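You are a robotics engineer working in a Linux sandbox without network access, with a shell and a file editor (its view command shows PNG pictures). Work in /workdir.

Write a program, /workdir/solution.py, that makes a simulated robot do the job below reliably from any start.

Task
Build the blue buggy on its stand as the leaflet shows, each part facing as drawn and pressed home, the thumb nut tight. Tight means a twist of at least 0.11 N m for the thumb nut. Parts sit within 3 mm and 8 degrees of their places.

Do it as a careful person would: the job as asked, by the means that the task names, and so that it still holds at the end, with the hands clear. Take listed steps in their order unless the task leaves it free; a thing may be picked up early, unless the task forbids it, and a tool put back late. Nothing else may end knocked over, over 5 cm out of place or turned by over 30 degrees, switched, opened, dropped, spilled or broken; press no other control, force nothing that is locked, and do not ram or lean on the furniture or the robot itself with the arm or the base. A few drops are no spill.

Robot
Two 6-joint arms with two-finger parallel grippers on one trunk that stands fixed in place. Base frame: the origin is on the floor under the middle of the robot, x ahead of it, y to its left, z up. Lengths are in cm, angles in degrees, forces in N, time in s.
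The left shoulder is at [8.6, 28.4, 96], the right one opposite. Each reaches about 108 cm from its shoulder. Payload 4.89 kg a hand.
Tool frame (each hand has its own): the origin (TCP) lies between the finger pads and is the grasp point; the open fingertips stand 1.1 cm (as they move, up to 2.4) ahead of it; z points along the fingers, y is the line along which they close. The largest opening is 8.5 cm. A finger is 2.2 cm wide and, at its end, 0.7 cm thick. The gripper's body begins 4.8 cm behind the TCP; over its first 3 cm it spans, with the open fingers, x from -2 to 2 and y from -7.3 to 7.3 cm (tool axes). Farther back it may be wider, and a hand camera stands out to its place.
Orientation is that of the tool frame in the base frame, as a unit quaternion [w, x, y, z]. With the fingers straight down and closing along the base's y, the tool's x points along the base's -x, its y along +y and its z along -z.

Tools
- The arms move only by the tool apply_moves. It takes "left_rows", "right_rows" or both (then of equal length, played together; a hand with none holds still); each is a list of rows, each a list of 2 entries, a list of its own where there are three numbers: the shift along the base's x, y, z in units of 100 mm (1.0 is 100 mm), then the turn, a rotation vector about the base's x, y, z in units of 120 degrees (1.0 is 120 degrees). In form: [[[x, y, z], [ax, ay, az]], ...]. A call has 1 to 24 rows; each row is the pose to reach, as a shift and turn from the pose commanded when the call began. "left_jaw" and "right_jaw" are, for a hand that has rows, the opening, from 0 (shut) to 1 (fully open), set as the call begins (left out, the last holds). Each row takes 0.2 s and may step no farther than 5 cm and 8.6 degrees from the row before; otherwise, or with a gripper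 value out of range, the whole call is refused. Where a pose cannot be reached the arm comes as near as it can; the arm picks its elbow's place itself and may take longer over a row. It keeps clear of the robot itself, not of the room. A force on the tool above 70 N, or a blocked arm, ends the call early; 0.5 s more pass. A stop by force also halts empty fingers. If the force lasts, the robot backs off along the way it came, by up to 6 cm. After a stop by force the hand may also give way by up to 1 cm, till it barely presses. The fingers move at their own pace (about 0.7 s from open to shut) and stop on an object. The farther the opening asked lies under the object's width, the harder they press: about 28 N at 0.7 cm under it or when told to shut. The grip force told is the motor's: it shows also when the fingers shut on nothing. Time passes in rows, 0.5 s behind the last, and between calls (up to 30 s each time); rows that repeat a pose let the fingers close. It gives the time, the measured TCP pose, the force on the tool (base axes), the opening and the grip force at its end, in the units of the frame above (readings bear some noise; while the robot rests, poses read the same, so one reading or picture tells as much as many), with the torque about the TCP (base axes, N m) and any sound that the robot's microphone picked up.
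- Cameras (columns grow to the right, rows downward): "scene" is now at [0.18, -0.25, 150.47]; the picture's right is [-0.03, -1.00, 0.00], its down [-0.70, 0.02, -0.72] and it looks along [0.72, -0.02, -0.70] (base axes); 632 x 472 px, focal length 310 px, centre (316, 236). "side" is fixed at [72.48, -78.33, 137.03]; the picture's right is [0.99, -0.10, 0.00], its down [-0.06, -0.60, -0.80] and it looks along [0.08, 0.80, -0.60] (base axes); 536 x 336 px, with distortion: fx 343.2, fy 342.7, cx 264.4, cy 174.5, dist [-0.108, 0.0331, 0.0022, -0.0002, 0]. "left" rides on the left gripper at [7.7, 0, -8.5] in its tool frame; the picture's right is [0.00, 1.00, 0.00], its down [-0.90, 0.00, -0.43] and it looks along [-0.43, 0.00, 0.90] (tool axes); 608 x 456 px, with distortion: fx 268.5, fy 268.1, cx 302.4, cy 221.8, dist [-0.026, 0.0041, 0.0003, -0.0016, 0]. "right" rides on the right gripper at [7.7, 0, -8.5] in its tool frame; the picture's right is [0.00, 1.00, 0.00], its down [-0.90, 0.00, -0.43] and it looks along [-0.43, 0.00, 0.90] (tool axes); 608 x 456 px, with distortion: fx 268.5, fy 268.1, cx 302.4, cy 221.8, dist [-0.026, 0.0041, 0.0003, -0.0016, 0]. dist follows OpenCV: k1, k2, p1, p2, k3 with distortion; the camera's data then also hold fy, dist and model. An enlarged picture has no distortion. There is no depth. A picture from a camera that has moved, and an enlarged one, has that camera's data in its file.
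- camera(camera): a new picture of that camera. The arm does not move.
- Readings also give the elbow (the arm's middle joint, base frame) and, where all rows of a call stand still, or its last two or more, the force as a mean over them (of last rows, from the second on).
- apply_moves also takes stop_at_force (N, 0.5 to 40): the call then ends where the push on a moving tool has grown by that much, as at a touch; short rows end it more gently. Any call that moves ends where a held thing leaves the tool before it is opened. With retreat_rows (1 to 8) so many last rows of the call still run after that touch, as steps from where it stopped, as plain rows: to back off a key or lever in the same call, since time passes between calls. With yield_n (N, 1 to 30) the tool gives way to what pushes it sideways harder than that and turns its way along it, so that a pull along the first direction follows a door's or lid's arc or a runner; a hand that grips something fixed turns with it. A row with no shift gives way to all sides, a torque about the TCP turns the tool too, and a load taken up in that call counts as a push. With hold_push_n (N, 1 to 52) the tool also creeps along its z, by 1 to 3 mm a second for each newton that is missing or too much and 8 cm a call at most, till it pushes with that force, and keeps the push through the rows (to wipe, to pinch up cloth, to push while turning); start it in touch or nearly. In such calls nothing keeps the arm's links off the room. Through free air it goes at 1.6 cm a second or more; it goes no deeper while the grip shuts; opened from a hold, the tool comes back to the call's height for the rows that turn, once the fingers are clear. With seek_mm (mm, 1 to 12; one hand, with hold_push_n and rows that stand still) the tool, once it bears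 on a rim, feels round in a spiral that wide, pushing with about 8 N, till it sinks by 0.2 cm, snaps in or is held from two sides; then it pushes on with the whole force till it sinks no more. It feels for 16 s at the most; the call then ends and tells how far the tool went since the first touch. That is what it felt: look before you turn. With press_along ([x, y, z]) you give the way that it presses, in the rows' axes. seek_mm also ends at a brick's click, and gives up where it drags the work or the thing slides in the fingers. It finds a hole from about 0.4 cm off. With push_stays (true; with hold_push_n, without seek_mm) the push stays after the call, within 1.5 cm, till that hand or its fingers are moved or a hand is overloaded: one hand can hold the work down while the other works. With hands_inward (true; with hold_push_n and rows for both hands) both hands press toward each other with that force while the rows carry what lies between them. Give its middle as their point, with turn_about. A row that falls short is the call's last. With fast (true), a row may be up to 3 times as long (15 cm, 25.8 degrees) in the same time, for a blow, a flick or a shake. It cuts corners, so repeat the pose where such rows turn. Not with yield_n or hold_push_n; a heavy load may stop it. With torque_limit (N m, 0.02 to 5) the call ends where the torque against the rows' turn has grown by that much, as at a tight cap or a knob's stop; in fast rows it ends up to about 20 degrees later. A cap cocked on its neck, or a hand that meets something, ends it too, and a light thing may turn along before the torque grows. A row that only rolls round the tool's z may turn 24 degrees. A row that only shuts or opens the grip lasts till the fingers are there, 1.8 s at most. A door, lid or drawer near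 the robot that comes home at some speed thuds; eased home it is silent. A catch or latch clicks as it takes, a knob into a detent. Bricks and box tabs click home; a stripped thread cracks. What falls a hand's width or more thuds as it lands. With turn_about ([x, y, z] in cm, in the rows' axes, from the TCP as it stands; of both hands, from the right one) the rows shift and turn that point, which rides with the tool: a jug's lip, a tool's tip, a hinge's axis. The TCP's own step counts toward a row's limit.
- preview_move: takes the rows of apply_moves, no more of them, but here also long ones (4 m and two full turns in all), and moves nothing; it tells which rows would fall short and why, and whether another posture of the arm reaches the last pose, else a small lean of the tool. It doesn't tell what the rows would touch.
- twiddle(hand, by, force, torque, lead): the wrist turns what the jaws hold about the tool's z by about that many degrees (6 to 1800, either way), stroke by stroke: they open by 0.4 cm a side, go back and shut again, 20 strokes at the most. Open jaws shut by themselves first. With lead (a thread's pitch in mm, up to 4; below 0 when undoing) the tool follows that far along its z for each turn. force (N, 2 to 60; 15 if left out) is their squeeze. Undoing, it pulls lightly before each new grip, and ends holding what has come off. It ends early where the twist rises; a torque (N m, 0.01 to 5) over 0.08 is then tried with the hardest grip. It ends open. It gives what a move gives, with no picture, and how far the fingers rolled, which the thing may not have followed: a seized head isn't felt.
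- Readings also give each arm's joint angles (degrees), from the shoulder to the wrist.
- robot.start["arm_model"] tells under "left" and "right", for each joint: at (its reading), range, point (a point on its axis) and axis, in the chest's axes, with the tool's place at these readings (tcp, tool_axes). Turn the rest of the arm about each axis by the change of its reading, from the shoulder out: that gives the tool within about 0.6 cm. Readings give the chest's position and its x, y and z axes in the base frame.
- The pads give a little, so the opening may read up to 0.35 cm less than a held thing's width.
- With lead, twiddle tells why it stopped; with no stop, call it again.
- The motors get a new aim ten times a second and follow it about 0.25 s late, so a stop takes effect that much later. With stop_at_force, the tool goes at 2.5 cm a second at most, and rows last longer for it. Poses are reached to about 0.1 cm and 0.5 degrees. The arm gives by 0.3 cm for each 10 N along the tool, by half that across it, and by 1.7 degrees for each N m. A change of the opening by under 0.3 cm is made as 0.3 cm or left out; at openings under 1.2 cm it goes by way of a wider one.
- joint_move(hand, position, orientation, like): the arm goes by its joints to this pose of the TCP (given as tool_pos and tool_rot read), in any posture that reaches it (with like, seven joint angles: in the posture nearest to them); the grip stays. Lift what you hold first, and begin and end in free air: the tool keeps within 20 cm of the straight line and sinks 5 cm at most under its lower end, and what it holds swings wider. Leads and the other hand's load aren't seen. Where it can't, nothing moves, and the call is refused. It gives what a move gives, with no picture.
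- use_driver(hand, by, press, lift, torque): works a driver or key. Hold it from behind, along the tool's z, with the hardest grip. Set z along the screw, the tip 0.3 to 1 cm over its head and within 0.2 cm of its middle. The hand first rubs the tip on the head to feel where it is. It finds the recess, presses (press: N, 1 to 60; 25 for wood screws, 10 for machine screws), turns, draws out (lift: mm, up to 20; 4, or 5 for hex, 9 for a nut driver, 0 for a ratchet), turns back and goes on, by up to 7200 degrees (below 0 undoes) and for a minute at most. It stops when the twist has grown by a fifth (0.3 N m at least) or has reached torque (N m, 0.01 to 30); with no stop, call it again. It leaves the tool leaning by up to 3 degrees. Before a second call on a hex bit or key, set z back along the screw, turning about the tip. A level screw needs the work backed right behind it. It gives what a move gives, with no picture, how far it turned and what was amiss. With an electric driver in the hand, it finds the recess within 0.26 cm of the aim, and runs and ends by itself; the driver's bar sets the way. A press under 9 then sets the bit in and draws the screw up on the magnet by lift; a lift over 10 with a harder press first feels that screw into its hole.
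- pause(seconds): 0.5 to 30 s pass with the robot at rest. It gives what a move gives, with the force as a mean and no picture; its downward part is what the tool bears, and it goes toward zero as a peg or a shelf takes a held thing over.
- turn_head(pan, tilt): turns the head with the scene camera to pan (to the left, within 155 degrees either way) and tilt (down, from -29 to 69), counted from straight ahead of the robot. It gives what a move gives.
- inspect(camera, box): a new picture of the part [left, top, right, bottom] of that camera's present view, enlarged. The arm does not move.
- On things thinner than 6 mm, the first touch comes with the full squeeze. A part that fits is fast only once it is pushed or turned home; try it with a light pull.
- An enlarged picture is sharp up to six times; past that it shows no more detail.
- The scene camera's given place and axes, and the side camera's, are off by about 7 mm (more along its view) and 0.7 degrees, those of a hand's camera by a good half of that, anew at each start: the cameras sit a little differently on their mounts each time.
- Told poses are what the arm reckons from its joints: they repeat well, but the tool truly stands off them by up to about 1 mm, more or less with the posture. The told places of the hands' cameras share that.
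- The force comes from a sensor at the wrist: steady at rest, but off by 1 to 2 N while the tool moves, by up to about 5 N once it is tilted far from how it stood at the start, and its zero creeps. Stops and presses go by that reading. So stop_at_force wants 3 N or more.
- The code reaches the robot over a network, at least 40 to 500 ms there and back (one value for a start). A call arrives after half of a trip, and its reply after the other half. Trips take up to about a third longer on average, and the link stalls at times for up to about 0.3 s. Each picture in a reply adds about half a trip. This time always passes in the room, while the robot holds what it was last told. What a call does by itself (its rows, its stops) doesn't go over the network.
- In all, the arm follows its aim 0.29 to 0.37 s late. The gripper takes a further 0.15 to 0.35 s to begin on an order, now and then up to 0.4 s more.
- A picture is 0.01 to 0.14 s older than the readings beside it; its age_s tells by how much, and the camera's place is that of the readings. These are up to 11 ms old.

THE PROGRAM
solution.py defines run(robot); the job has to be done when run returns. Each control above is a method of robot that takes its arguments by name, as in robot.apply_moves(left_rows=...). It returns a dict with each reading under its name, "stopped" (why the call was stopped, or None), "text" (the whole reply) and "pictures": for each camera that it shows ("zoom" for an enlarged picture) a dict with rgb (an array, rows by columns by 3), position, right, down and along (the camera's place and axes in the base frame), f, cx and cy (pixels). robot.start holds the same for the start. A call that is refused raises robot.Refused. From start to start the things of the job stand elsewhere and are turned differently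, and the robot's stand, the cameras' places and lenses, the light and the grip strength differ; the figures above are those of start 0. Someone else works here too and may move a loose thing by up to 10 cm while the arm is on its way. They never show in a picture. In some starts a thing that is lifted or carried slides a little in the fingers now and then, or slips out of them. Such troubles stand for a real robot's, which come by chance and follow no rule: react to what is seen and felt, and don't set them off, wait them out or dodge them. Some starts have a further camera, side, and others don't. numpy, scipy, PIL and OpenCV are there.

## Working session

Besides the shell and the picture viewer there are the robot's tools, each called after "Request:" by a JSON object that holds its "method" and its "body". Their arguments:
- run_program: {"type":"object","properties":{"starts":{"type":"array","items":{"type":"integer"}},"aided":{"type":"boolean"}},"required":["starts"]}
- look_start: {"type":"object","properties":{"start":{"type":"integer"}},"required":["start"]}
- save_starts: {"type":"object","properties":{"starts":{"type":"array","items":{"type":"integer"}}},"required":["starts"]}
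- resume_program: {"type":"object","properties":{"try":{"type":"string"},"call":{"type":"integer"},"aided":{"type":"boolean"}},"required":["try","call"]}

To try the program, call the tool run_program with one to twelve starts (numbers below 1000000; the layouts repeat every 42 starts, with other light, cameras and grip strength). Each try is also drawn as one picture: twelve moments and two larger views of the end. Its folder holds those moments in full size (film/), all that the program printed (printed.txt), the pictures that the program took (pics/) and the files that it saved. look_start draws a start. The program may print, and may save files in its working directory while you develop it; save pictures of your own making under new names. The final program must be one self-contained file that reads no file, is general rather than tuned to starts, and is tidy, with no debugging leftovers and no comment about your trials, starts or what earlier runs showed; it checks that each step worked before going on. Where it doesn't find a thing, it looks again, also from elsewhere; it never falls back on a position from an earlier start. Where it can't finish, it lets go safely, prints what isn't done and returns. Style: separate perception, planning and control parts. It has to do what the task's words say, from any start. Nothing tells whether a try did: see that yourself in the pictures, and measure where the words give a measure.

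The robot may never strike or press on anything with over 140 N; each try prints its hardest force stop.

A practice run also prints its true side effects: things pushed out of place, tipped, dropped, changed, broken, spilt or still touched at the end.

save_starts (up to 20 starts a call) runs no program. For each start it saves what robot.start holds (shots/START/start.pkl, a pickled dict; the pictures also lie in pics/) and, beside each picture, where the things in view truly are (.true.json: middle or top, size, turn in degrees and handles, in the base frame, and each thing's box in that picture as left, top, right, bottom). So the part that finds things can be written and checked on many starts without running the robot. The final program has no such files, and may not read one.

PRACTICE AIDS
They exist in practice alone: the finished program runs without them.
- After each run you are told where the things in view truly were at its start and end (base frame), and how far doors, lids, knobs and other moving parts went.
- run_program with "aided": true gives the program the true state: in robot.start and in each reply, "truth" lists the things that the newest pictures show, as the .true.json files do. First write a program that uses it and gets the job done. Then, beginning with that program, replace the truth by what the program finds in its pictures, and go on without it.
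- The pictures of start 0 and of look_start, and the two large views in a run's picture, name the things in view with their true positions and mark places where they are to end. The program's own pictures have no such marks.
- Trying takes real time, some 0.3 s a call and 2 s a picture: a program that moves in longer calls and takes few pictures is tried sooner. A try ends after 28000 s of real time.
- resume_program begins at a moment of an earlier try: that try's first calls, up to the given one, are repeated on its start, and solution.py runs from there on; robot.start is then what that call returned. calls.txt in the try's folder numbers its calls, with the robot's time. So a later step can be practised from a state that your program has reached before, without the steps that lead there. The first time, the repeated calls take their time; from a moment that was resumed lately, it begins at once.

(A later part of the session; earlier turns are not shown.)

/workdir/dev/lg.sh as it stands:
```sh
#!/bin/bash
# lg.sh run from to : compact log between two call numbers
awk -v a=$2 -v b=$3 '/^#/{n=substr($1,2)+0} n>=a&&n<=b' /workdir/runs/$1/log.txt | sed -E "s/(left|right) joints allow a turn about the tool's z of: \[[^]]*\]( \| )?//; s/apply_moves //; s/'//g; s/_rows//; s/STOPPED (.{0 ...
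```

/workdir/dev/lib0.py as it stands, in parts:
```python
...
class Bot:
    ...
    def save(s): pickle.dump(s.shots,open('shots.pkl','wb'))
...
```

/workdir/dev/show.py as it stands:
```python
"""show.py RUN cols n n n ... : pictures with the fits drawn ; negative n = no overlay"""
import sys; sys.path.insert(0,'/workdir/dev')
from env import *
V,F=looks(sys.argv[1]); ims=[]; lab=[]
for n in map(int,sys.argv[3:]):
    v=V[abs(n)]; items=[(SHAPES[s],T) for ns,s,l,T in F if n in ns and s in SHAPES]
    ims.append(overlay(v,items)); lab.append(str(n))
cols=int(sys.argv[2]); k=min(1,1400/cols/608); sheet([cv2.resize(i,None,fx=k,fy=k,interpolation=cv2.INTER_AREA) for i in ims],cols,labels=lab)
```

View /workdir/v.png

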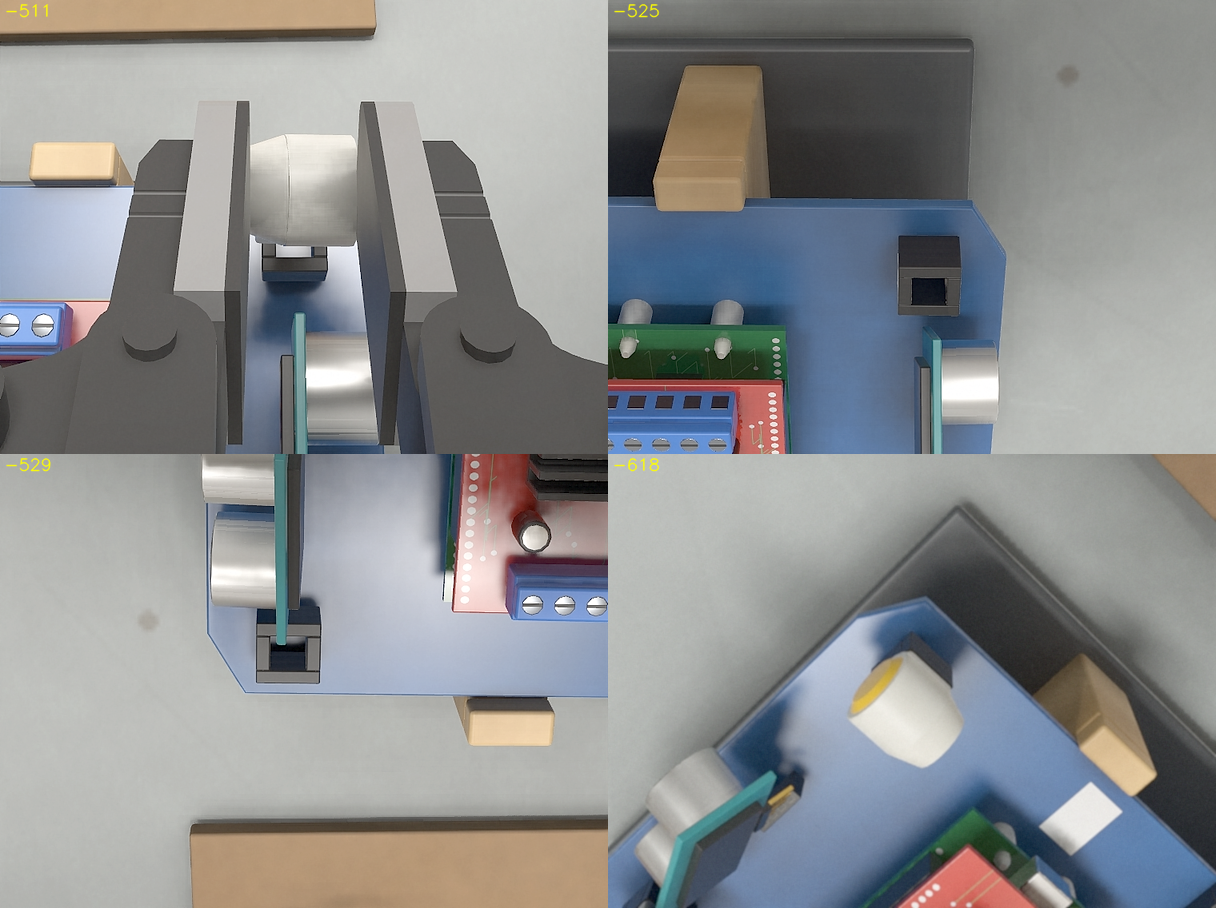

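```bash
cd /workdir; dev/lg.sh 018_start1 604 615 260 | grep -v FIT; dev/lg.sh 018_start2 938 949 260; dev/lg.sh 018_start2 959 973 200| grep -v FIT; python3 dev/show.py 018_start1 3 -570 -606 -615; cp v.png v1.png;  python3 dev/show.py 018_start2 3 -943 -944 -952 -962 -967 -972; python3 -c "
from PIL import Image; import numpy as np
a,b=[np.array(Image.open(f).convert('RGB')) for f in ('v1.png','v.png')]; Image.fromarray(np.vstack([a,b])).save('v.png')"
```

```text
#604 1336.0 {left: 2, stop_at_force: 10} -> [69.81, 2.56, 85.24] F[-1.0, -1.7, 2.2] gap 1.72  
#605 None inspect {camera: left, box: [232, 217, 352, 307]}  
#606 None inspect {camera: left, box: [203, 167, 384, 303]}  
#607 1338.0 {left: 1} -> [69.9, 2.36, 84.62] F[-0.4, -1.8, 1.7] gap 1.72  
#608 1339.9 {left: 10, stop_at_force: 4} -> [69.81, 2.37, 84.12] F[-0.7, -1.8, 1.6] gap 1.72 STOPPED stopped in row 6 (left hand): force
PRINT left lamp left 0.63
#609 1341.5 {left: 7, stop_at_force: 8} -> [69.8, 2.37, 84.12] F[-1.0, -1.0, 2.6] gap 1.72 STOPPED stopped in row 5 (left hand): force
PRINT left lamp left after push 0.63
#610 1358.8 {left: 2, hold_push_n: 8, press_along: [0.0, -0.0, -1.0], seek_mm: 2} -> [69.78, 2.6, 83.58] F[0.2, -3.6, 8.8] gap 1.72  the left tool went since the first touch: [-0.01, 0.25, -0.49]
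PRINT left lamp left after seek 0.09
#611 1364.4 {stop_at_force: 12, left: 24} -> [69.77, 2.61, 83.28] F[-0.7, -2.3, 5.6] gap 1.72 STOPPED stopped in row 24 (left hand): force
PRINT left lamp force 12 True left -0.21
#612 1365.7 {left: 1, left_jaw: 0.3} -> [69.76, 2.59, 83.16] F[-1.0, -2.1, 1.5] gap 2.52  
#613 1367.5 {left: 5} -> [69.68, 2.61, 86.48] F[-0.8, -2.1, 0.7] gap 2.52  
#614 1369.4 {left: 2, left_jaw: 1.0} -> [69.77, -0.23, 91.82] F[-0.7, -0.5, 0.8] gap 8.52  
#615 None inspect {camera: left, box: [230, 176, 361, 274]}  
#938 2617.3 {right: 2} -> [78.22, 16.46, 87.0] F[-0.1, -0.9, 0.9] gap 1.73  
#939 2620.8 {right: 12} -> [76.9, 12.35, 87.13] F[0.2, -0.8, 1.9] gap 1.73  
#940 2624.3 {right: 12} -> [75.51, 8.27, 87.12] F[0.1, -1.2, 2.3] gap 1.68  
#941 2625.6 {right: 1} -> [75.38, 7.94, 87.07] F[0.3, -1.5, 2.5] gap 1.68  
#942 2627.5 {right: 3, stop_at_force: 10} -> [75.36, 7.94, 84.98] F[0.2, -1.6, 2.7] gap 1.68  
#943 None inspect {camera: right, box: [236, 250, 361, 343]}  
   FIT find_in_hand lamp [943] e0.73 p0.25 n112 [74.93  9.66 82.34] up [ 0. -0.  1.] [ 0.01 -0.01 -0.01 -0.06  0.04 -0.  ]
#944 None inspect {camera: right, box: [208, 239, 391, 376]}  
   FIT find_in_hand lamp [944] e0.41 p0.06 n143 [74.92  9.64 80.94] up [ 0. -0.  1.] [-0.01 -0.02 -1.41 -0.   -0.02 -0.07]
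PRINT left lamp: it doesnt show in the fingers
#945 2630.3 {right: 1, right_jaw: 0.0} -> [75.35, 7.94, 85.0] F[0.2, -1.5, 2.7] gap 0.0 STOPPED stopped in row 1 (right hand): the held thing left the tool; the commanded pose is now the measured one 
== locate left lamp
#946 2631.8 {right: 1} -> [75.36, 7.94, 85.99] F[0.1, -1.5, 2.8] gap 0.0  
#947 2635.2 {right: 12, right_jaw: 1.0} -> [71.66, 8.36, 90.5] F[-0.3, -0.6, 0.8] gap 8.51  
#948 2636.9 {right: 3} -> [70.75, 8.5, 91.54] F[-0.8, -0.1, 0.2] gap 8.51  
#949 None inspect {camera: right, box: [246, 185, 355, 267]}  
#959 None inspect {camera: right, box: [245, 186, 353, 267]}  
#960 2661.4 {right: 13, right_jaw: 1.0} -> [72.97, 11.54, 87.96] F[-0.6, -0.2, 0.0] gap 8.51  
#961 2663.5 {right: 5} -> [74.25, 11.81, 88.05] F[-0.7, -0.4, 0.2] gap 8.51  
#962 None inspect {camera: right, box: [245, 185, 354, 267]}  
   PICK left lamp left cost 33.8 hold 3.2 w 1.73 open 3.2 tilt 21 at [ 0.04 -2.61 -0.08]
#963 2669.8 {right: 13, right_jaw: 1.0} -> [57.63, -32.06, 101.42] F[-0.2, 0.4, 0.0] gap 8.51  
#964 2672.1 {right: 6} -> [52.04, -47.06, 106.01] F[-0.5, 0.0, 0.0] gap 8.51  
#965 2675.9 {left: 13, left_jaw: 0.38} -> [71.29, 10.89, 82.5] F[-1.1, 0.4, 0.2] gap 3.24  
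#966 2677.8 {left: 2, stop_at_force: 10} -> [71.33, 10.85, 80.57] F[-0.5, -0.2, 1.3] gap 3.24  
#967 None inspect {camera: left, box: [258, 206, 356, 280]}  
#968 2680.0 {left: 2} -> [71.34, 10.9, 79.49] F[-0.8, 0.9, 1.2] gap 3.24  
#969 2682.4 {left: 7, stop_at_force: 5} -> [71.31, 10.89, 76.95] F[-0.9, 0.7, 0.9] gap 3.24  
#970 2684.3 {left: 1, left_jaw: 0.0} -> [71.31, 10.88, 76.97] F[-0.6, 0.3, 0.9] gap 1.77  
#971 2686.4 {left: 5} -> [71.33, 10.9, 80.43] F[-0.7, 0.1, -1.5] gap 1.77  
#972 None inspect {camera: left, box: [250, 251, 364, 336]}  
   PLACE slot=False [80.13 40.32 74.89] up [ 0. -1.  0.] tilt 15
#973 2690.3 {left: 1} -> [71.28, 10.89, 84.49] F[-1.3, 1.2, -0.9] gap 1.77  
```

View /workdir/v.png

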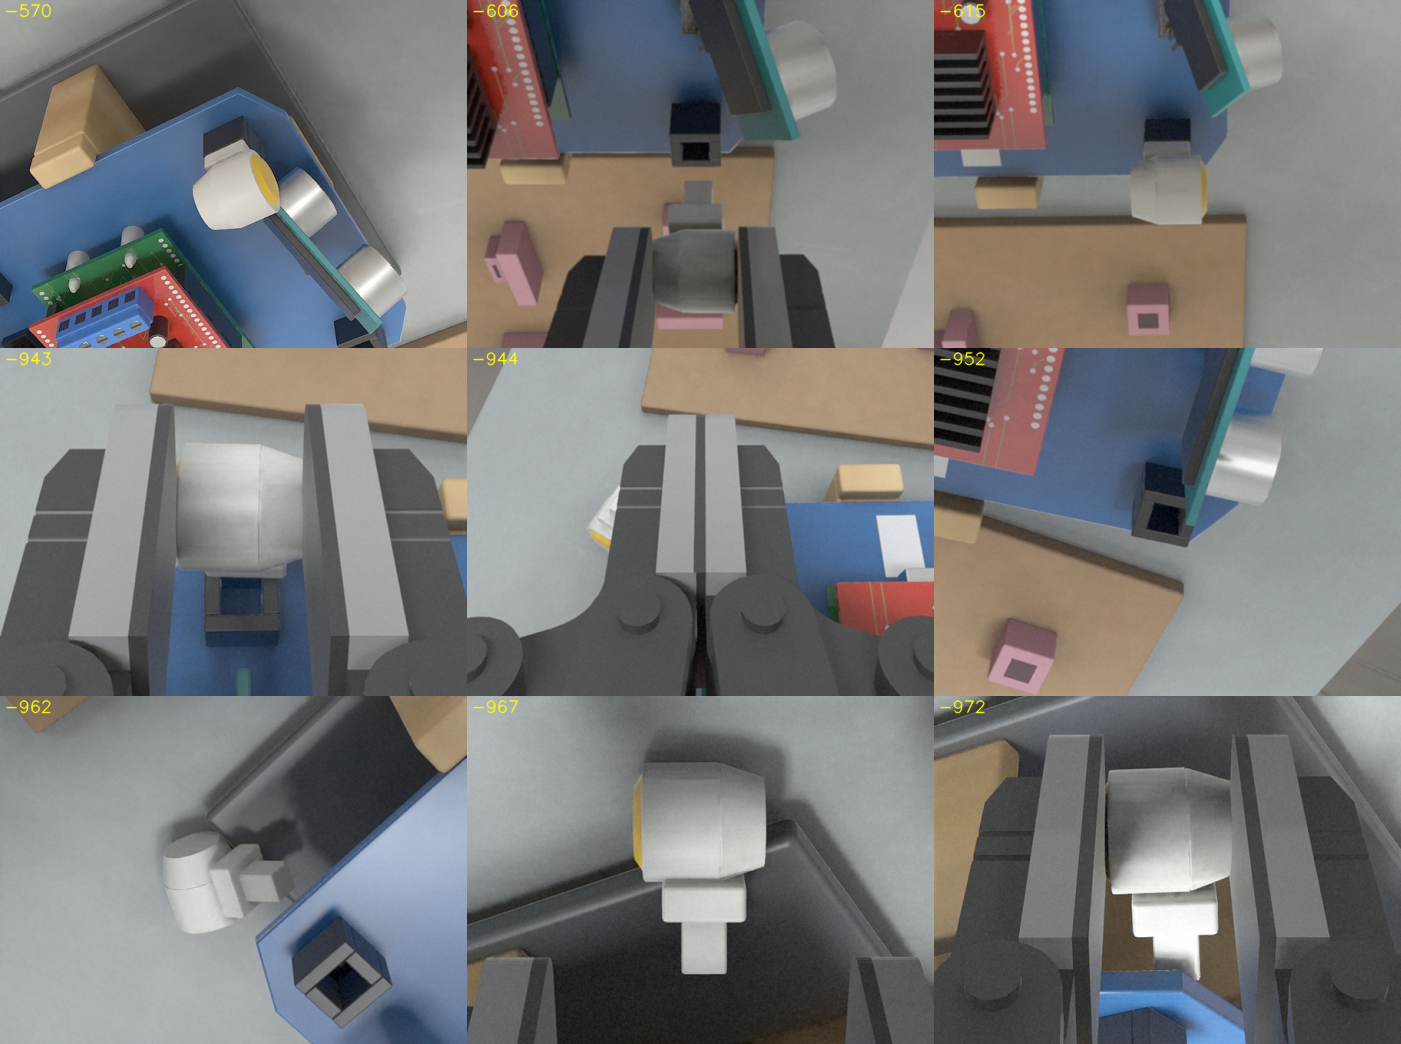

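```bash
cd /workdir; wc -l src/*.py; cat src/10_kit.py
```

```text
    17 src/00_head.py
   272 src/05_geometry.py
   385 src/10_kit.py
   197 src/20_views.py
   188 src/22_search.py
   305 src/24_world.py
   152 src/30_kinematics.py
   307 src/32_grasps.py
    88 src/34_routes.py
   225 src/40_control.py
   180 src/50_scout.py
   333 src/52_build.py
  2649 total

# ======================================================================================
# The kit: what its parts look like, how they can be held, and where they belong
# ======================================================================================
# Each part is drawn as it sits on the buggy: x to the rear, y to the robot's left, z up.

# Hue, chroma and log brightness against the bare table, and the spread of each.
PAINT_COLOURS = {
    'table': (0, 0.0, -0.08, 0.012, 0.012, 0.2),
    'card': (53, 0.153, -0.32, 0.017, 0.011, 0.3),
    'pink': (20, 0.135, -0.3, 0.025, 0.018, 0.45),
    'black': (0, 0.0, -1.2, 0.04, 0.03, 0.35),
    'white': (48, 0.02, 0.36, 0.02, 0.013, 0.18),
    'silver': (60, 0.03, -0.3, 0.3, 0.3, 3.0),
    'red': (30, 0.47, -0.6, 0.11, 0.025, 0.38),
    'orange': (49, 0.35, -0.45, 0.045, 0.018, 0.45),
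    'yellow': (70, 0.34, -0.35, 0.05, 0.025, 0.45),
    'gold': (62, 0.27, -0.6, 0.09, 0.03, 0.4),
    'green': (166, 0.19, -0.65, 0.08, 0.028, 0.3),
    'teal': (-149, 0.2, -0.45, 0.06, 0.018, 0.33),
    'blue': (-114, 0.25, -0.4, 0.06, 0.025, 0.3),
}
PAINTS = list(PAINT_COLOURS)
SIDES = {'right': -1, 'left': 1}
BOTH = (-1, 1)
STAND_HEIGHT = 4.7
CARD_THICKNESS = 0.6
ROOM_TO_WALL = 72


def pin_row(x, count, zs):
    return [box(about(x, 0.032), about(0.254 * (k - (count - 1) / 2), 0.032), zs, 'gold')
            for k in range(count)]


def pole_marks(x, y, arm, stroke, face):
    """A minus at y and a plus opposite it."""
    return [solid for s in BOTH for solid in (
        box(about(x, stroke), about(s * y, arm), decal(face), 'white'),
        box((x + s * stroke, x + s * arm), about(-y, stroke), decal(face), 'white'))]


def chassis_solids():
    plate = [(x, s * y, z) for x, y in ((-10, 3.8), (-9.3, 5), (10, 5)) for s in BOTH
             for z in (0, -0.3)]
    solids = [Solid(np.array(plate, float), 'blue')]
    for s in BOTH:
        solids += walls((-0.585, 6.385), (s * 2.525, s * 4.978), (0, 0.68), 0.23, 'black')
        solids += walls(about(-8.5, 0.565), about(s * 3.8, 0.565), (0, 1), 0.24, 'black')
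        for centre in ((-4.6, s * 2.45), (-2.8, s * 2.45)):
            solids += [disc(2, centre, 0.3, (0, 0.8), 'white', 16),
                       lathe(2, centre, [(0.145, 0.8), (0.145, 1.13), (0.07, 1.3)], 'white', 16)]
    return solids + walls(about(8.3, 1.223), about(0, 3.078), (0, 1.18), 0.23, 'black') + [
        box(about(8.3, 1.11), (-3.1, -2.88), (0, 1.21), 'red'),
        box(about(-8.5, 0.155), about(0, 0.54), (0, 0.85), 'black'),
        box(about(0.5, 0.155), about(0, 0.795), (0.3, 1.14), 'black'),
        box(about(0.5, 0.45), about(0, 0.99), (0, 0.3), 'black'),
        box(about(3.9, 0.49), about(0, 0.49), (0, 2.88), 'black'),
        lathe(2, (3.9, 0), [(0.25, 2.88), (0.25, 3.84), (0.15, 4)], 'silver', 16),
        box((-4.19, -3.21), (3.17, 4.64), decal(0), 'white'),
        *[box(about(8.3, 0.35), about(y, 0.2), decal(0), 'gold') for y in (-0.8, 0, 0.8)],
        *pole_marks(8.3, 3.8, 0.37, 0.1, 0)]


def stand_solids():
    solids = [box((-9.5, 10.9), about(0, 6.2), (-STAND_HEIGHT, -4), 'black'),
              box((-9.2, -7.4), about(0, 1.5), (-4, -0.3), 'card'),
              box((10.06, 10.7), about(0, 3), (-4, 0.3), 'card')]
    for x, s in itertools.product((-4.3, 9.1), BOTH):
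        solids += [box(about(x, 0.8), (s * 3, s * 5.8), (-4, -0.3), 'card'),
                   box(about(x, 0.8), (s * 5.07, s * 5.8), (-0.3, 0.3), 'card')]
    return solids


def card_solids(side):
    def block(x, y, half_x, half_y, top):
        return box(about(x, half_x), about(y, half_y), (CARD_THICKNESS, top), 'pink')

    solids = [box((-11.5, 11.5), (-10, 10), (0, CARD_THICKNESS), 'card'),
              block(-8.2, -side * 6.8, 0.69, 0.69, 1.7),
              *walls((3.35, 10.45), (side * 3.98, side * 6.52), (CARD_THICKNESS, 1.05), 0.25, 'pink'),
              *walls((4.6, 9.4), (-side * 2.98, -side * 6.02), (CARD_THICKNESS, 1.15), 0.35, 'pink')]
    if side < 0:
        return solids + [block(-0.8, -5.2, 2.15, 2.28, 1.7), block(-8.2, -6.4, 0.5, 1.1, 1.7)]
    return solids + [block(-0.8, 5, 1.6, 2.27, 1.7), block(-1.3, -4.5, 0.4, 1.9, 2.2),
                     block(-0.6, -4.5, 0.3, 0.88, 1.7), block(-8.2, 0.5, 1.48, 0.48, 1.38),
                     block(-8.2, 6.5, 1.48, 0.48, 1.38)]


def motor_solids():
    """The right motor, about its shaft; turned over, it is the left one."""
    return [box((-2.61, 1.09), about(0, 0.95), about(0, 1.1), 'yellow', 0.14),
            box((-4.81, -2.61), about(0, 0.745), about(0, 1.015), 'silver', 0.5),
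            box((-5.03, -2.61), about(0, 0.82), about(0, 0.29), 'white', 0.05),
            box((-5.31, -4.82), about(0, 0.753), about(0, 1.005), 'black', 0.2),
            lathe(1, (0, 0), [(0.268, -0.95), (0.268, -2.12), (0.158, -2.257)], 'white', 16)]


def clamp_solids():
    return [solid for s in BOTH for solid in (
        box(about(0, 1), (s * 0.545, s * 4.7), about(0, 0.395), 'white'),
        box((s * 0.545, s), about(0, 0.545), about(0, 0.395), 'white'))]


def nut_solids():
    return [disc(2, (0, 0), 1.18, (-0.5, 0.5), 'red', 24), disc(2, (0, 0), 0.69, (-1, -0.5), 'red'),
            disc(2, (0, 0), 0.27, decal(0.5), 'black', 16),
            disc(2, (0, 0), 0.27, decal(-1, -1), 'black', 16)]


def wheel_solids():
    """The right wheel, with its spokes toward -y."""
    lip = [(2.08, 0.66), (2.793, 0.66), (2.793, 0.78), (2.58, 1.08), (2.08, 1.08)]
    lip = lathe(1, (0, 0), lip, 'black', 32).corners.reshape(5, 32, 3)
    return [lathe(1, (0, 0), [(2.58, -1.08), (2.795, -0.78), (2.795, 0.68)], 'black', 32),
            disc(1, (0, 0), 2.125, decal(-1.08, -1), 'yellow', 32),
            disc(1, (0, 0), 1.85, decal(-1.085, -1), 'gold', 32),
            disc(1, (0, 0), 2.13, (0.58, 0.945), 'yellow', 32),
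            disc(1, (0, 0), 0.595, (0.945, 1.095), 'yellow', 16),
            disc(1, (0, 0), 0.27, decal(1.095), 'gold', 12),
            *[Solid(lip[:, [k - 1, k]].reshape(-1, 3), 'black') for k in range(32)]]


def controller_solids():
    return [box(about(0, 2.105), about(0, 2.805), (-0.16, 0), 'green'),
            box(about(-1.905, 0.14), about(0, 1.58), (0, 0.9), 'black'),
            box(about(1.905, 0.14), about(0, 2.08), (0, 0.9), 'black'),
            box(about(0, 0.485), (1.63, 3), (0, 0.67), 'silver'),
            box(about(0, 0.31), (-1.68, 0.875), (0, 0.58), 'black'),
            disc(2, (1.06, 1), 0.22, (0, 0.54), 'black', 12),
            *[disc(2, centre, 0.16, decal(0), 'black', 12)
              for centre in grid((-0.9, 0.9), (-2.45, 2.45))]]


def shield_solids():
    solids = [box(about(0, 2.1), about(0, 2.6), (-0.16, 0), 'red'),
              box(about(0, 1.095), (-0.42, 1.62), (0, 1.085), 'black'),
              box(about(0, 1.25), (-2.37, -1.73), (0, 0.69), 'blue'),
              box(about(0, 1.25), (-2.37, -1.84), (0.69, 0.98), 'blue'),
              *[disc(2, (x, -1.07), 0.22, (0, 0.705), 'black', 12) for x in BOTH]]
    for x, pins in ((-1.905, 12), (1.905, 16)):
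        solids += [box(about(x, 0.125), about(0, 0.127 * pins), (-0.41, -0.16), 'black'),
                   box(about(x, 0.032), about(0, 0.127 * pins - 0.095), (-1.01, -0.41), 'gold')]
    return solids


def battery_solids():
    return [box(about(0, 0.952), about(0, 2.785), about(0, 1.39), 'orange', 0.2),
            box(about(0, 0.96), (-2.81, -2.5), (0.13, 1.41), 'red', 0.12),
            *[box(decal(s * 0.952, s), about(0, 2.205), about(0, 0.805), 'white') for s in BOTH],
            *[box(about(0, 0.35), about(y, 0.2), decal(-1.39, -1), 'gold') for y in (-0.8, 0, 0.8)],
            *pole_marks(0, 2, 0.29, 0.085, 1.39)]


def receiver_solids():
    return [box(about(0, 0.69), about(0, 1.29), about(0, 0.745), 'black', 0.08),
            box(about(0, 0.12), about(0, 0.765), (-1, -0.745), 'black'),
            box(about(0, 0.555), about(0, 1.1), decal(0.745), 'white'),
            *pin_row(0, 6, (-1.6, -1))]


def sensor_solids():
    solids = [box(about(0, 0.08), about(0, 2.25), about(0, 1.045), 'teal'),
              box((0.08, 0.275), about(0, 1.7), about(0, 0.695), 'black'),
              box(about(0, 0.125), about(0, 0.505), (-1.3, -1.045), 'black'),
              *pin_row(0, 4, (-1.9, -1.3))]
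    for centre in ((-1.3, 0), (1.3, 0)):
        solids += [disc(0, centre, 0.795, (-1.19, -0.08), 'silver'),
                   disc(0, centre, 0.645, decal(-1.19, -1), 'black')]
    return solids


def lamp_solids():
    return [lathe(0, (0, 0), [(0.795, -0.7), (0.8, 0.3), (0.6, 0.9)], 'white'),
            lathe(0, (0, 0), [(0.67, -0.7), (0.5, -0.83)], 'yellow'),
            box(about(0.095, 0.545), about(0, 0.54), (-1.25, -0.76), 'white', 0.03),
            box(about(0.095, 0.293), about(0, 0.293), (-2.05, -1.25), 'white')]


@dataclass
class Pinch:
    """Two faces for the pads, across one axis of a block; holds are tried at every step round it."""
    axis: int
    spans: tuple
    cost: float = 0.0
    step: float = 7.5


@dataclass(eq=False)
class Kind:
    """A sort of part.

    It is told from afar by its key paint. It lies still with one of its rests turned upward.
    It may turn about its axle, or by one of its turns, and look and fit the same.
    If it has a mark, only that orange spot on its top tells it from its half turn.
    A finger presses it home at its press points.
    """
    shape: Shape
    key_paint: str
    pinches: list
    rests: list
    press_points: list
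    axle: np.ndarray = None
    turns: tuple = (np.eye(3),)
    mark: tuple = None

    def twins(self, where, step=20):
        """The poses that are as good as this one; about an axle, the first has its x level."""
        if self.axle is None:
            return where @ pose(rot=np.array(self.turns))
        level = np.cross(self.axle, where[2, :3])
        first = swing(self.axle, X, level if norm(level) > 0.1 else where[1, :3])
        return where @ pose(rot=turn(self.axle, first + np.arange(0, 360, step)))

    def nearest_twin(self, where, goal):
        """The twin of a pose that is least turned from the goal."""
        return max(self.twins(where, 1), key=lambda twin: np.sum(twin[:3, :3] * goal[:3, :3]))


MOTOR = Kind(
    Shape(motor_solids()), 'yellow',
    [Pinch(1, ((-2.5, -0.6), about(0, 0.95), about(0, 0.95))),
     Pinch(2, ((-2.5, -0.3), about(0, 0.8), about(0, 1.1)), 1),
     Pinch(0, ((-5.31, 1.09), about(0, 0.55), about(0, 0.8)), 3)],
    [Z, -Z, -Y], [(-1.7, 0, 0)])
CLAMP = Kind(
    Shape(clamp_solids()), 'white',
    [Pinch(0, (about(0, 1), about(0, 1.1), about(0, 0.35))),
     Pinch(2, (about(0, 0.95), (1, 3.2), about(0, 0.395)), 3)],
    [Z], [(0, -2.6, 0), (0, 2.6, 0)], turns=(np.eye(3), turn(X, 180), turn(Y, 180), turn(Z, 180)))
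NUT = Kind(
    Shape(nut_solids()), 'red',
    [Pinch(0, (about(0, 1.19), (0, 0), about(0, 0.45)), step=3)],
    [Z, -Z, Y, unit((0, 1, 1))], [], axle=Z)
WHEEL = Kind(
    Shape(wheel_solids(), 0.13), 'yellow',
    [Pinch(0, (about(0, 2.8), about(0, 0.75), (0, 0))),
     Pinch(1, (about(0, 1), about(0, 1.08), (1.2, 2.4)), 4)],
    [-Y, Y, Z], [(0, 0, 0)], axle=Y)
CONTROLLER = Kind(
    Shape(controller_solids()), 'green',
    [Pinch(0, (about(0, 2.105), about(0, 1.1), (-0.16, 0))),
     Pinch(0, (about(0, 2.045), about(0, 1.1), (0.15, 0.9)), 2),
     Pinch(1, (about(0, 0.48), (-2.805, 3), (-0.16, 0.1)), 3)],
    [Z], [(0, -0.9, 0), (0, 2.2, 0)])
SHIELD = Kind(
    Shape(shield_solids()), 'red',
    [Pinch(0, (about(0, 2.1), about(0, 1.1), (-0.16, 0)), 1),
     Pinch(1, (about(0, 1.1), about(0, 2.6), (-0.16, 0)), 1),
     Pinch(0, (about(0, 1.095), (-0.4, 1.6), (0.15, 1.05)), 1),
     Pinch(1, (about(0, 1), (-2.37, 1.62), (0.15, 0.95)))],
    [Z], [(0, 0.3, 0)])
BATTERY = Kind(
    Shape(battery_solids()), 'orange',
    [Pinch(0, (about(0, 0.952), about(0, 1.1), about(0, 1.2))),
     Pinch(1, (about(0, 0.75), about(0, 2.8), about(0, 1.2)), 0.5),
     Pinch(2, (about(0, 0.75), about(0, 1.1), about(0, 1.39)))],
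    [Z, X, -X, -Z], [(0, 0, 0)])
RECEIVER = Kind(
    Shape(receiver_solids(), 0.08), 'black',
    [Pinch(0, (about(0, 0.69), about(0, 1.2), about(0, 0.67))),
     Pinch(1, (about(0, 0.6), about(0, 1.29), about(0, 0.67))),
     Pinch(2, ((0, 0), about(0, 0.63), (-1.6, 0.745)), 4)],
    [X, -X, Y, -Y, -Z], [(0, 0, 0)], mark=(0, 0.72, 0.75))
SENSOR = Kind(
    Shape(sensor_solids(), 0.08), 'teal',
    [Pinch(1, (about(0, 0.08), about(0, 2.25), about(0, 1))),
     Pinch(0, ((-1.19, 0.275), about(0, 1), about(0, 0.6)), 0.5),
     Pinch(2, ((0, 0), about(0, 0.38), (-1.9, 1.045)), 6)],
    [X, -X], [(0, 0, 0)])
LAMP = Kind(
    Shape(lamp_solids(), 0.08), 'white',
    [Pinch(0, ((-0.83, 0.9), about(0, 0.4), about(0, 0.4))),
     Pinch(1, ((-0.65, 0.3), about(0, 0.8), (0, 0)), 1),
     Pinch(2, ((-0.2, 0.3), (0, 0), (-2.05, 0.8)), 3)],
    [Y, -Y, -X, X], [(0.1, 0, 0)])

CHASSIS = Shape(chassis_solids(), 0.12)
STAND = Shape(stand_solids(), 0.4)
CARDS = {side: Shape(card_solids(sign), 0.3) for side, sign in SIDES.items()}


@dataclass(eq=False)
class Slot:
    """A place on the chassis, and the part for it.

    The part goes in along the way: loosely for the lead-in, then closely for the depth. Over the
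    last of that, the bite, it has to be pressed till it snaps, or screwed on with a pitch (mm).
    It comes with the card on one side, in a holder at a known pose on it, or loose.
    """
    name: str
    kind: Kind
    place: np.ndarray
    depth: float
    bite: float
    side: str
    holder: np.ndarray = None
    way: np.ndarray = field(default_factory=lambda: -Z)
    pitch: float = 0.0
    lead_in: float = 0.0

    @property
    def sideways(self):
        return self.way[2] == 0

    @property
    def snaps(self):
        return self.bite > 0 and not self.pitch

    @property
    def hover(self):
        """How far from home the part is held to be lined up."""
        return self.depth + self.lead_in + 1.1

    @property
    def mouth(self):
        """How far from home the part is at most once it has entered."""
        return self.depth - 0.17


OVER = turn(X, 180)
SLOTS = [
    Slot('right motor', MOTOR, pose((5.01, -3.75, 1.1)), 0.68, 0, 'right', pose((9, -5.25, 1.7))),
    Slot('left motor', MOTOR, pose((5.01, 3.75, 1.1), OVER), 0.68, 0, 'left',
         pose((9, 5.25, 1.7), OVER)),
    Slot('motor clamp', CLAMP, pose((3.9, 0, 2.6)), 0.68, 0, 'left', pose((-8.2, 3.5, 1.8)),
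         lead_in=1.12),
    Slot('thumb nut', NUT, pose((3.9, 0, 4)), 1.0, 0.38, 'right', pitch=0.8),
    Slot('right wheel', WHEEL, pose((5.01, -6.24, 1.1)), 0.65, 0.25, 'right',
         pose((7, 4.5, 3.4)), Y, lead_in=0.3),
    Slot('left wheel', WHEEL, pose((5.01, 6.24, 1.1), OVER), 0.65, 0.25, 'left',
         pose((7, -4.5, 3.4), OVER), -Y, lead_in=0.3),
    Slot('controller', CONTROLLER, pose((-3.7, 0, 0.96)), 0.5, 0.15, 'left', pose((-0.8, 5, 1.86))),
    Slot('driver shield', SHIELD, pose((-3.7, 0, 2.25)), 0.6, 0.42, 'right'),
    Slot('battery pack', BATTERY, pose((8.3, 0, 1.4)), 1.2, 0.22, 'right'),
    Slot('receiver', RECEIVER, pose((0.5, 0, 2.14)), 0.6, 0.3, 'right'),
    Slot('distance sensor', SENSOR, pose((-8.5, 0, 2.15)), 0.6, 0.22, 'left'),
    Slot('right lamp', LAMP, pose((-8.595, -3.8, 2.25)), 0.8, 0.35, 'right'),
    Slot('left lamp', LAMP, pose((-8.595, 3.8, 2.25)), 0.8, 0.35, 'left'),
]


# The gripper, in the tool frame.
FULL_OPENING = 8.5
PAD_HALF_WIDTH, PAD_LENGTH = 1.1, 3.75
WRIST_RADIUS, ARM_RADIUS = 6.0, 11.0
DOWN = np.diag([-1.0, 1.0, -1.0])
TOWARD_CAMERA = unit((7.7, 0, -10))


def fingertip(gap):
    """How far the fingertips stand ahead of the tool's centre at this opening."""
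    return np.sqrt(5.75 ** 2 - (gap / 2 - 0.55) ** 2) - 3.3


def finger_solids(gap, sweep=0.0):
    """The pads and their backings, with the room that they sweep in opening a little."""
    tip, inner, outer = fingertip(gap), gap / 2, gap / 2 + sweep
    outline = [(0.8, tip), (1.02, tip - 0.08), (1.1, tip - 0.3), (1.1, tip - PAD_LENGTH)]
    return [solid for s in BOTH for solid in (
        Solid(np.array([(t * x, s * y, z) for x, z in outline for t in BOTH
                        for y in (inner, outer + 0.75)]), 'black'),
        box(about(0, 0.8), (s * (inner + 0.7), s * (outer + 1.35)), (tip - PAD_LENGTH, tip - 0.5),
            'black'))]


def hand_solids(gap):
    """The linkage, the body with its fittings, and the camera."""
    tip, half = fingertip(gap), gap / 2
    linkage = [(1.35, half + 0.05, tip - 3.75), (1.35, half + 1.4, tip - 3.5),
               (1.2, half + 3.1, tip - 4.3), (1.2, 6.3 + 0.25 * half, -7.2 - 0.5 * half),
               (1.95, half * 0.7 + 1.6, tip - 6), (1.95, 4, -10), (1.95, 0.6, -7)]
    return [Solid(np.array([(t * x, s * y, z) for x, y, z in linkage for t in BOTH]), 'black')
            for s in BOTH] + [
        box(about(0, 1.95), about(0, 4.2), (-10.5, -4.8), 'black'),
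        disc(2, (0, 0), 4, (-21, -10.2), 'black', 12),
        box((-5.4, -3), about(0, 1.6), (-12.3, -8.8), 'black'),
        box((-4.7, -3), about(0, 0.7), (-18.5, -17.1), 'black'),
        box((3.5, 9.7), about(0, 1.55), (-12.4, -8.7), 'black')]


@lru_cache(64)
def gripper_shape(gap):
    """What a hand's own camera sees of it."""
    return Shape(finger_solids(gap) + hand_solids(gap)[:3], 1.0)
```

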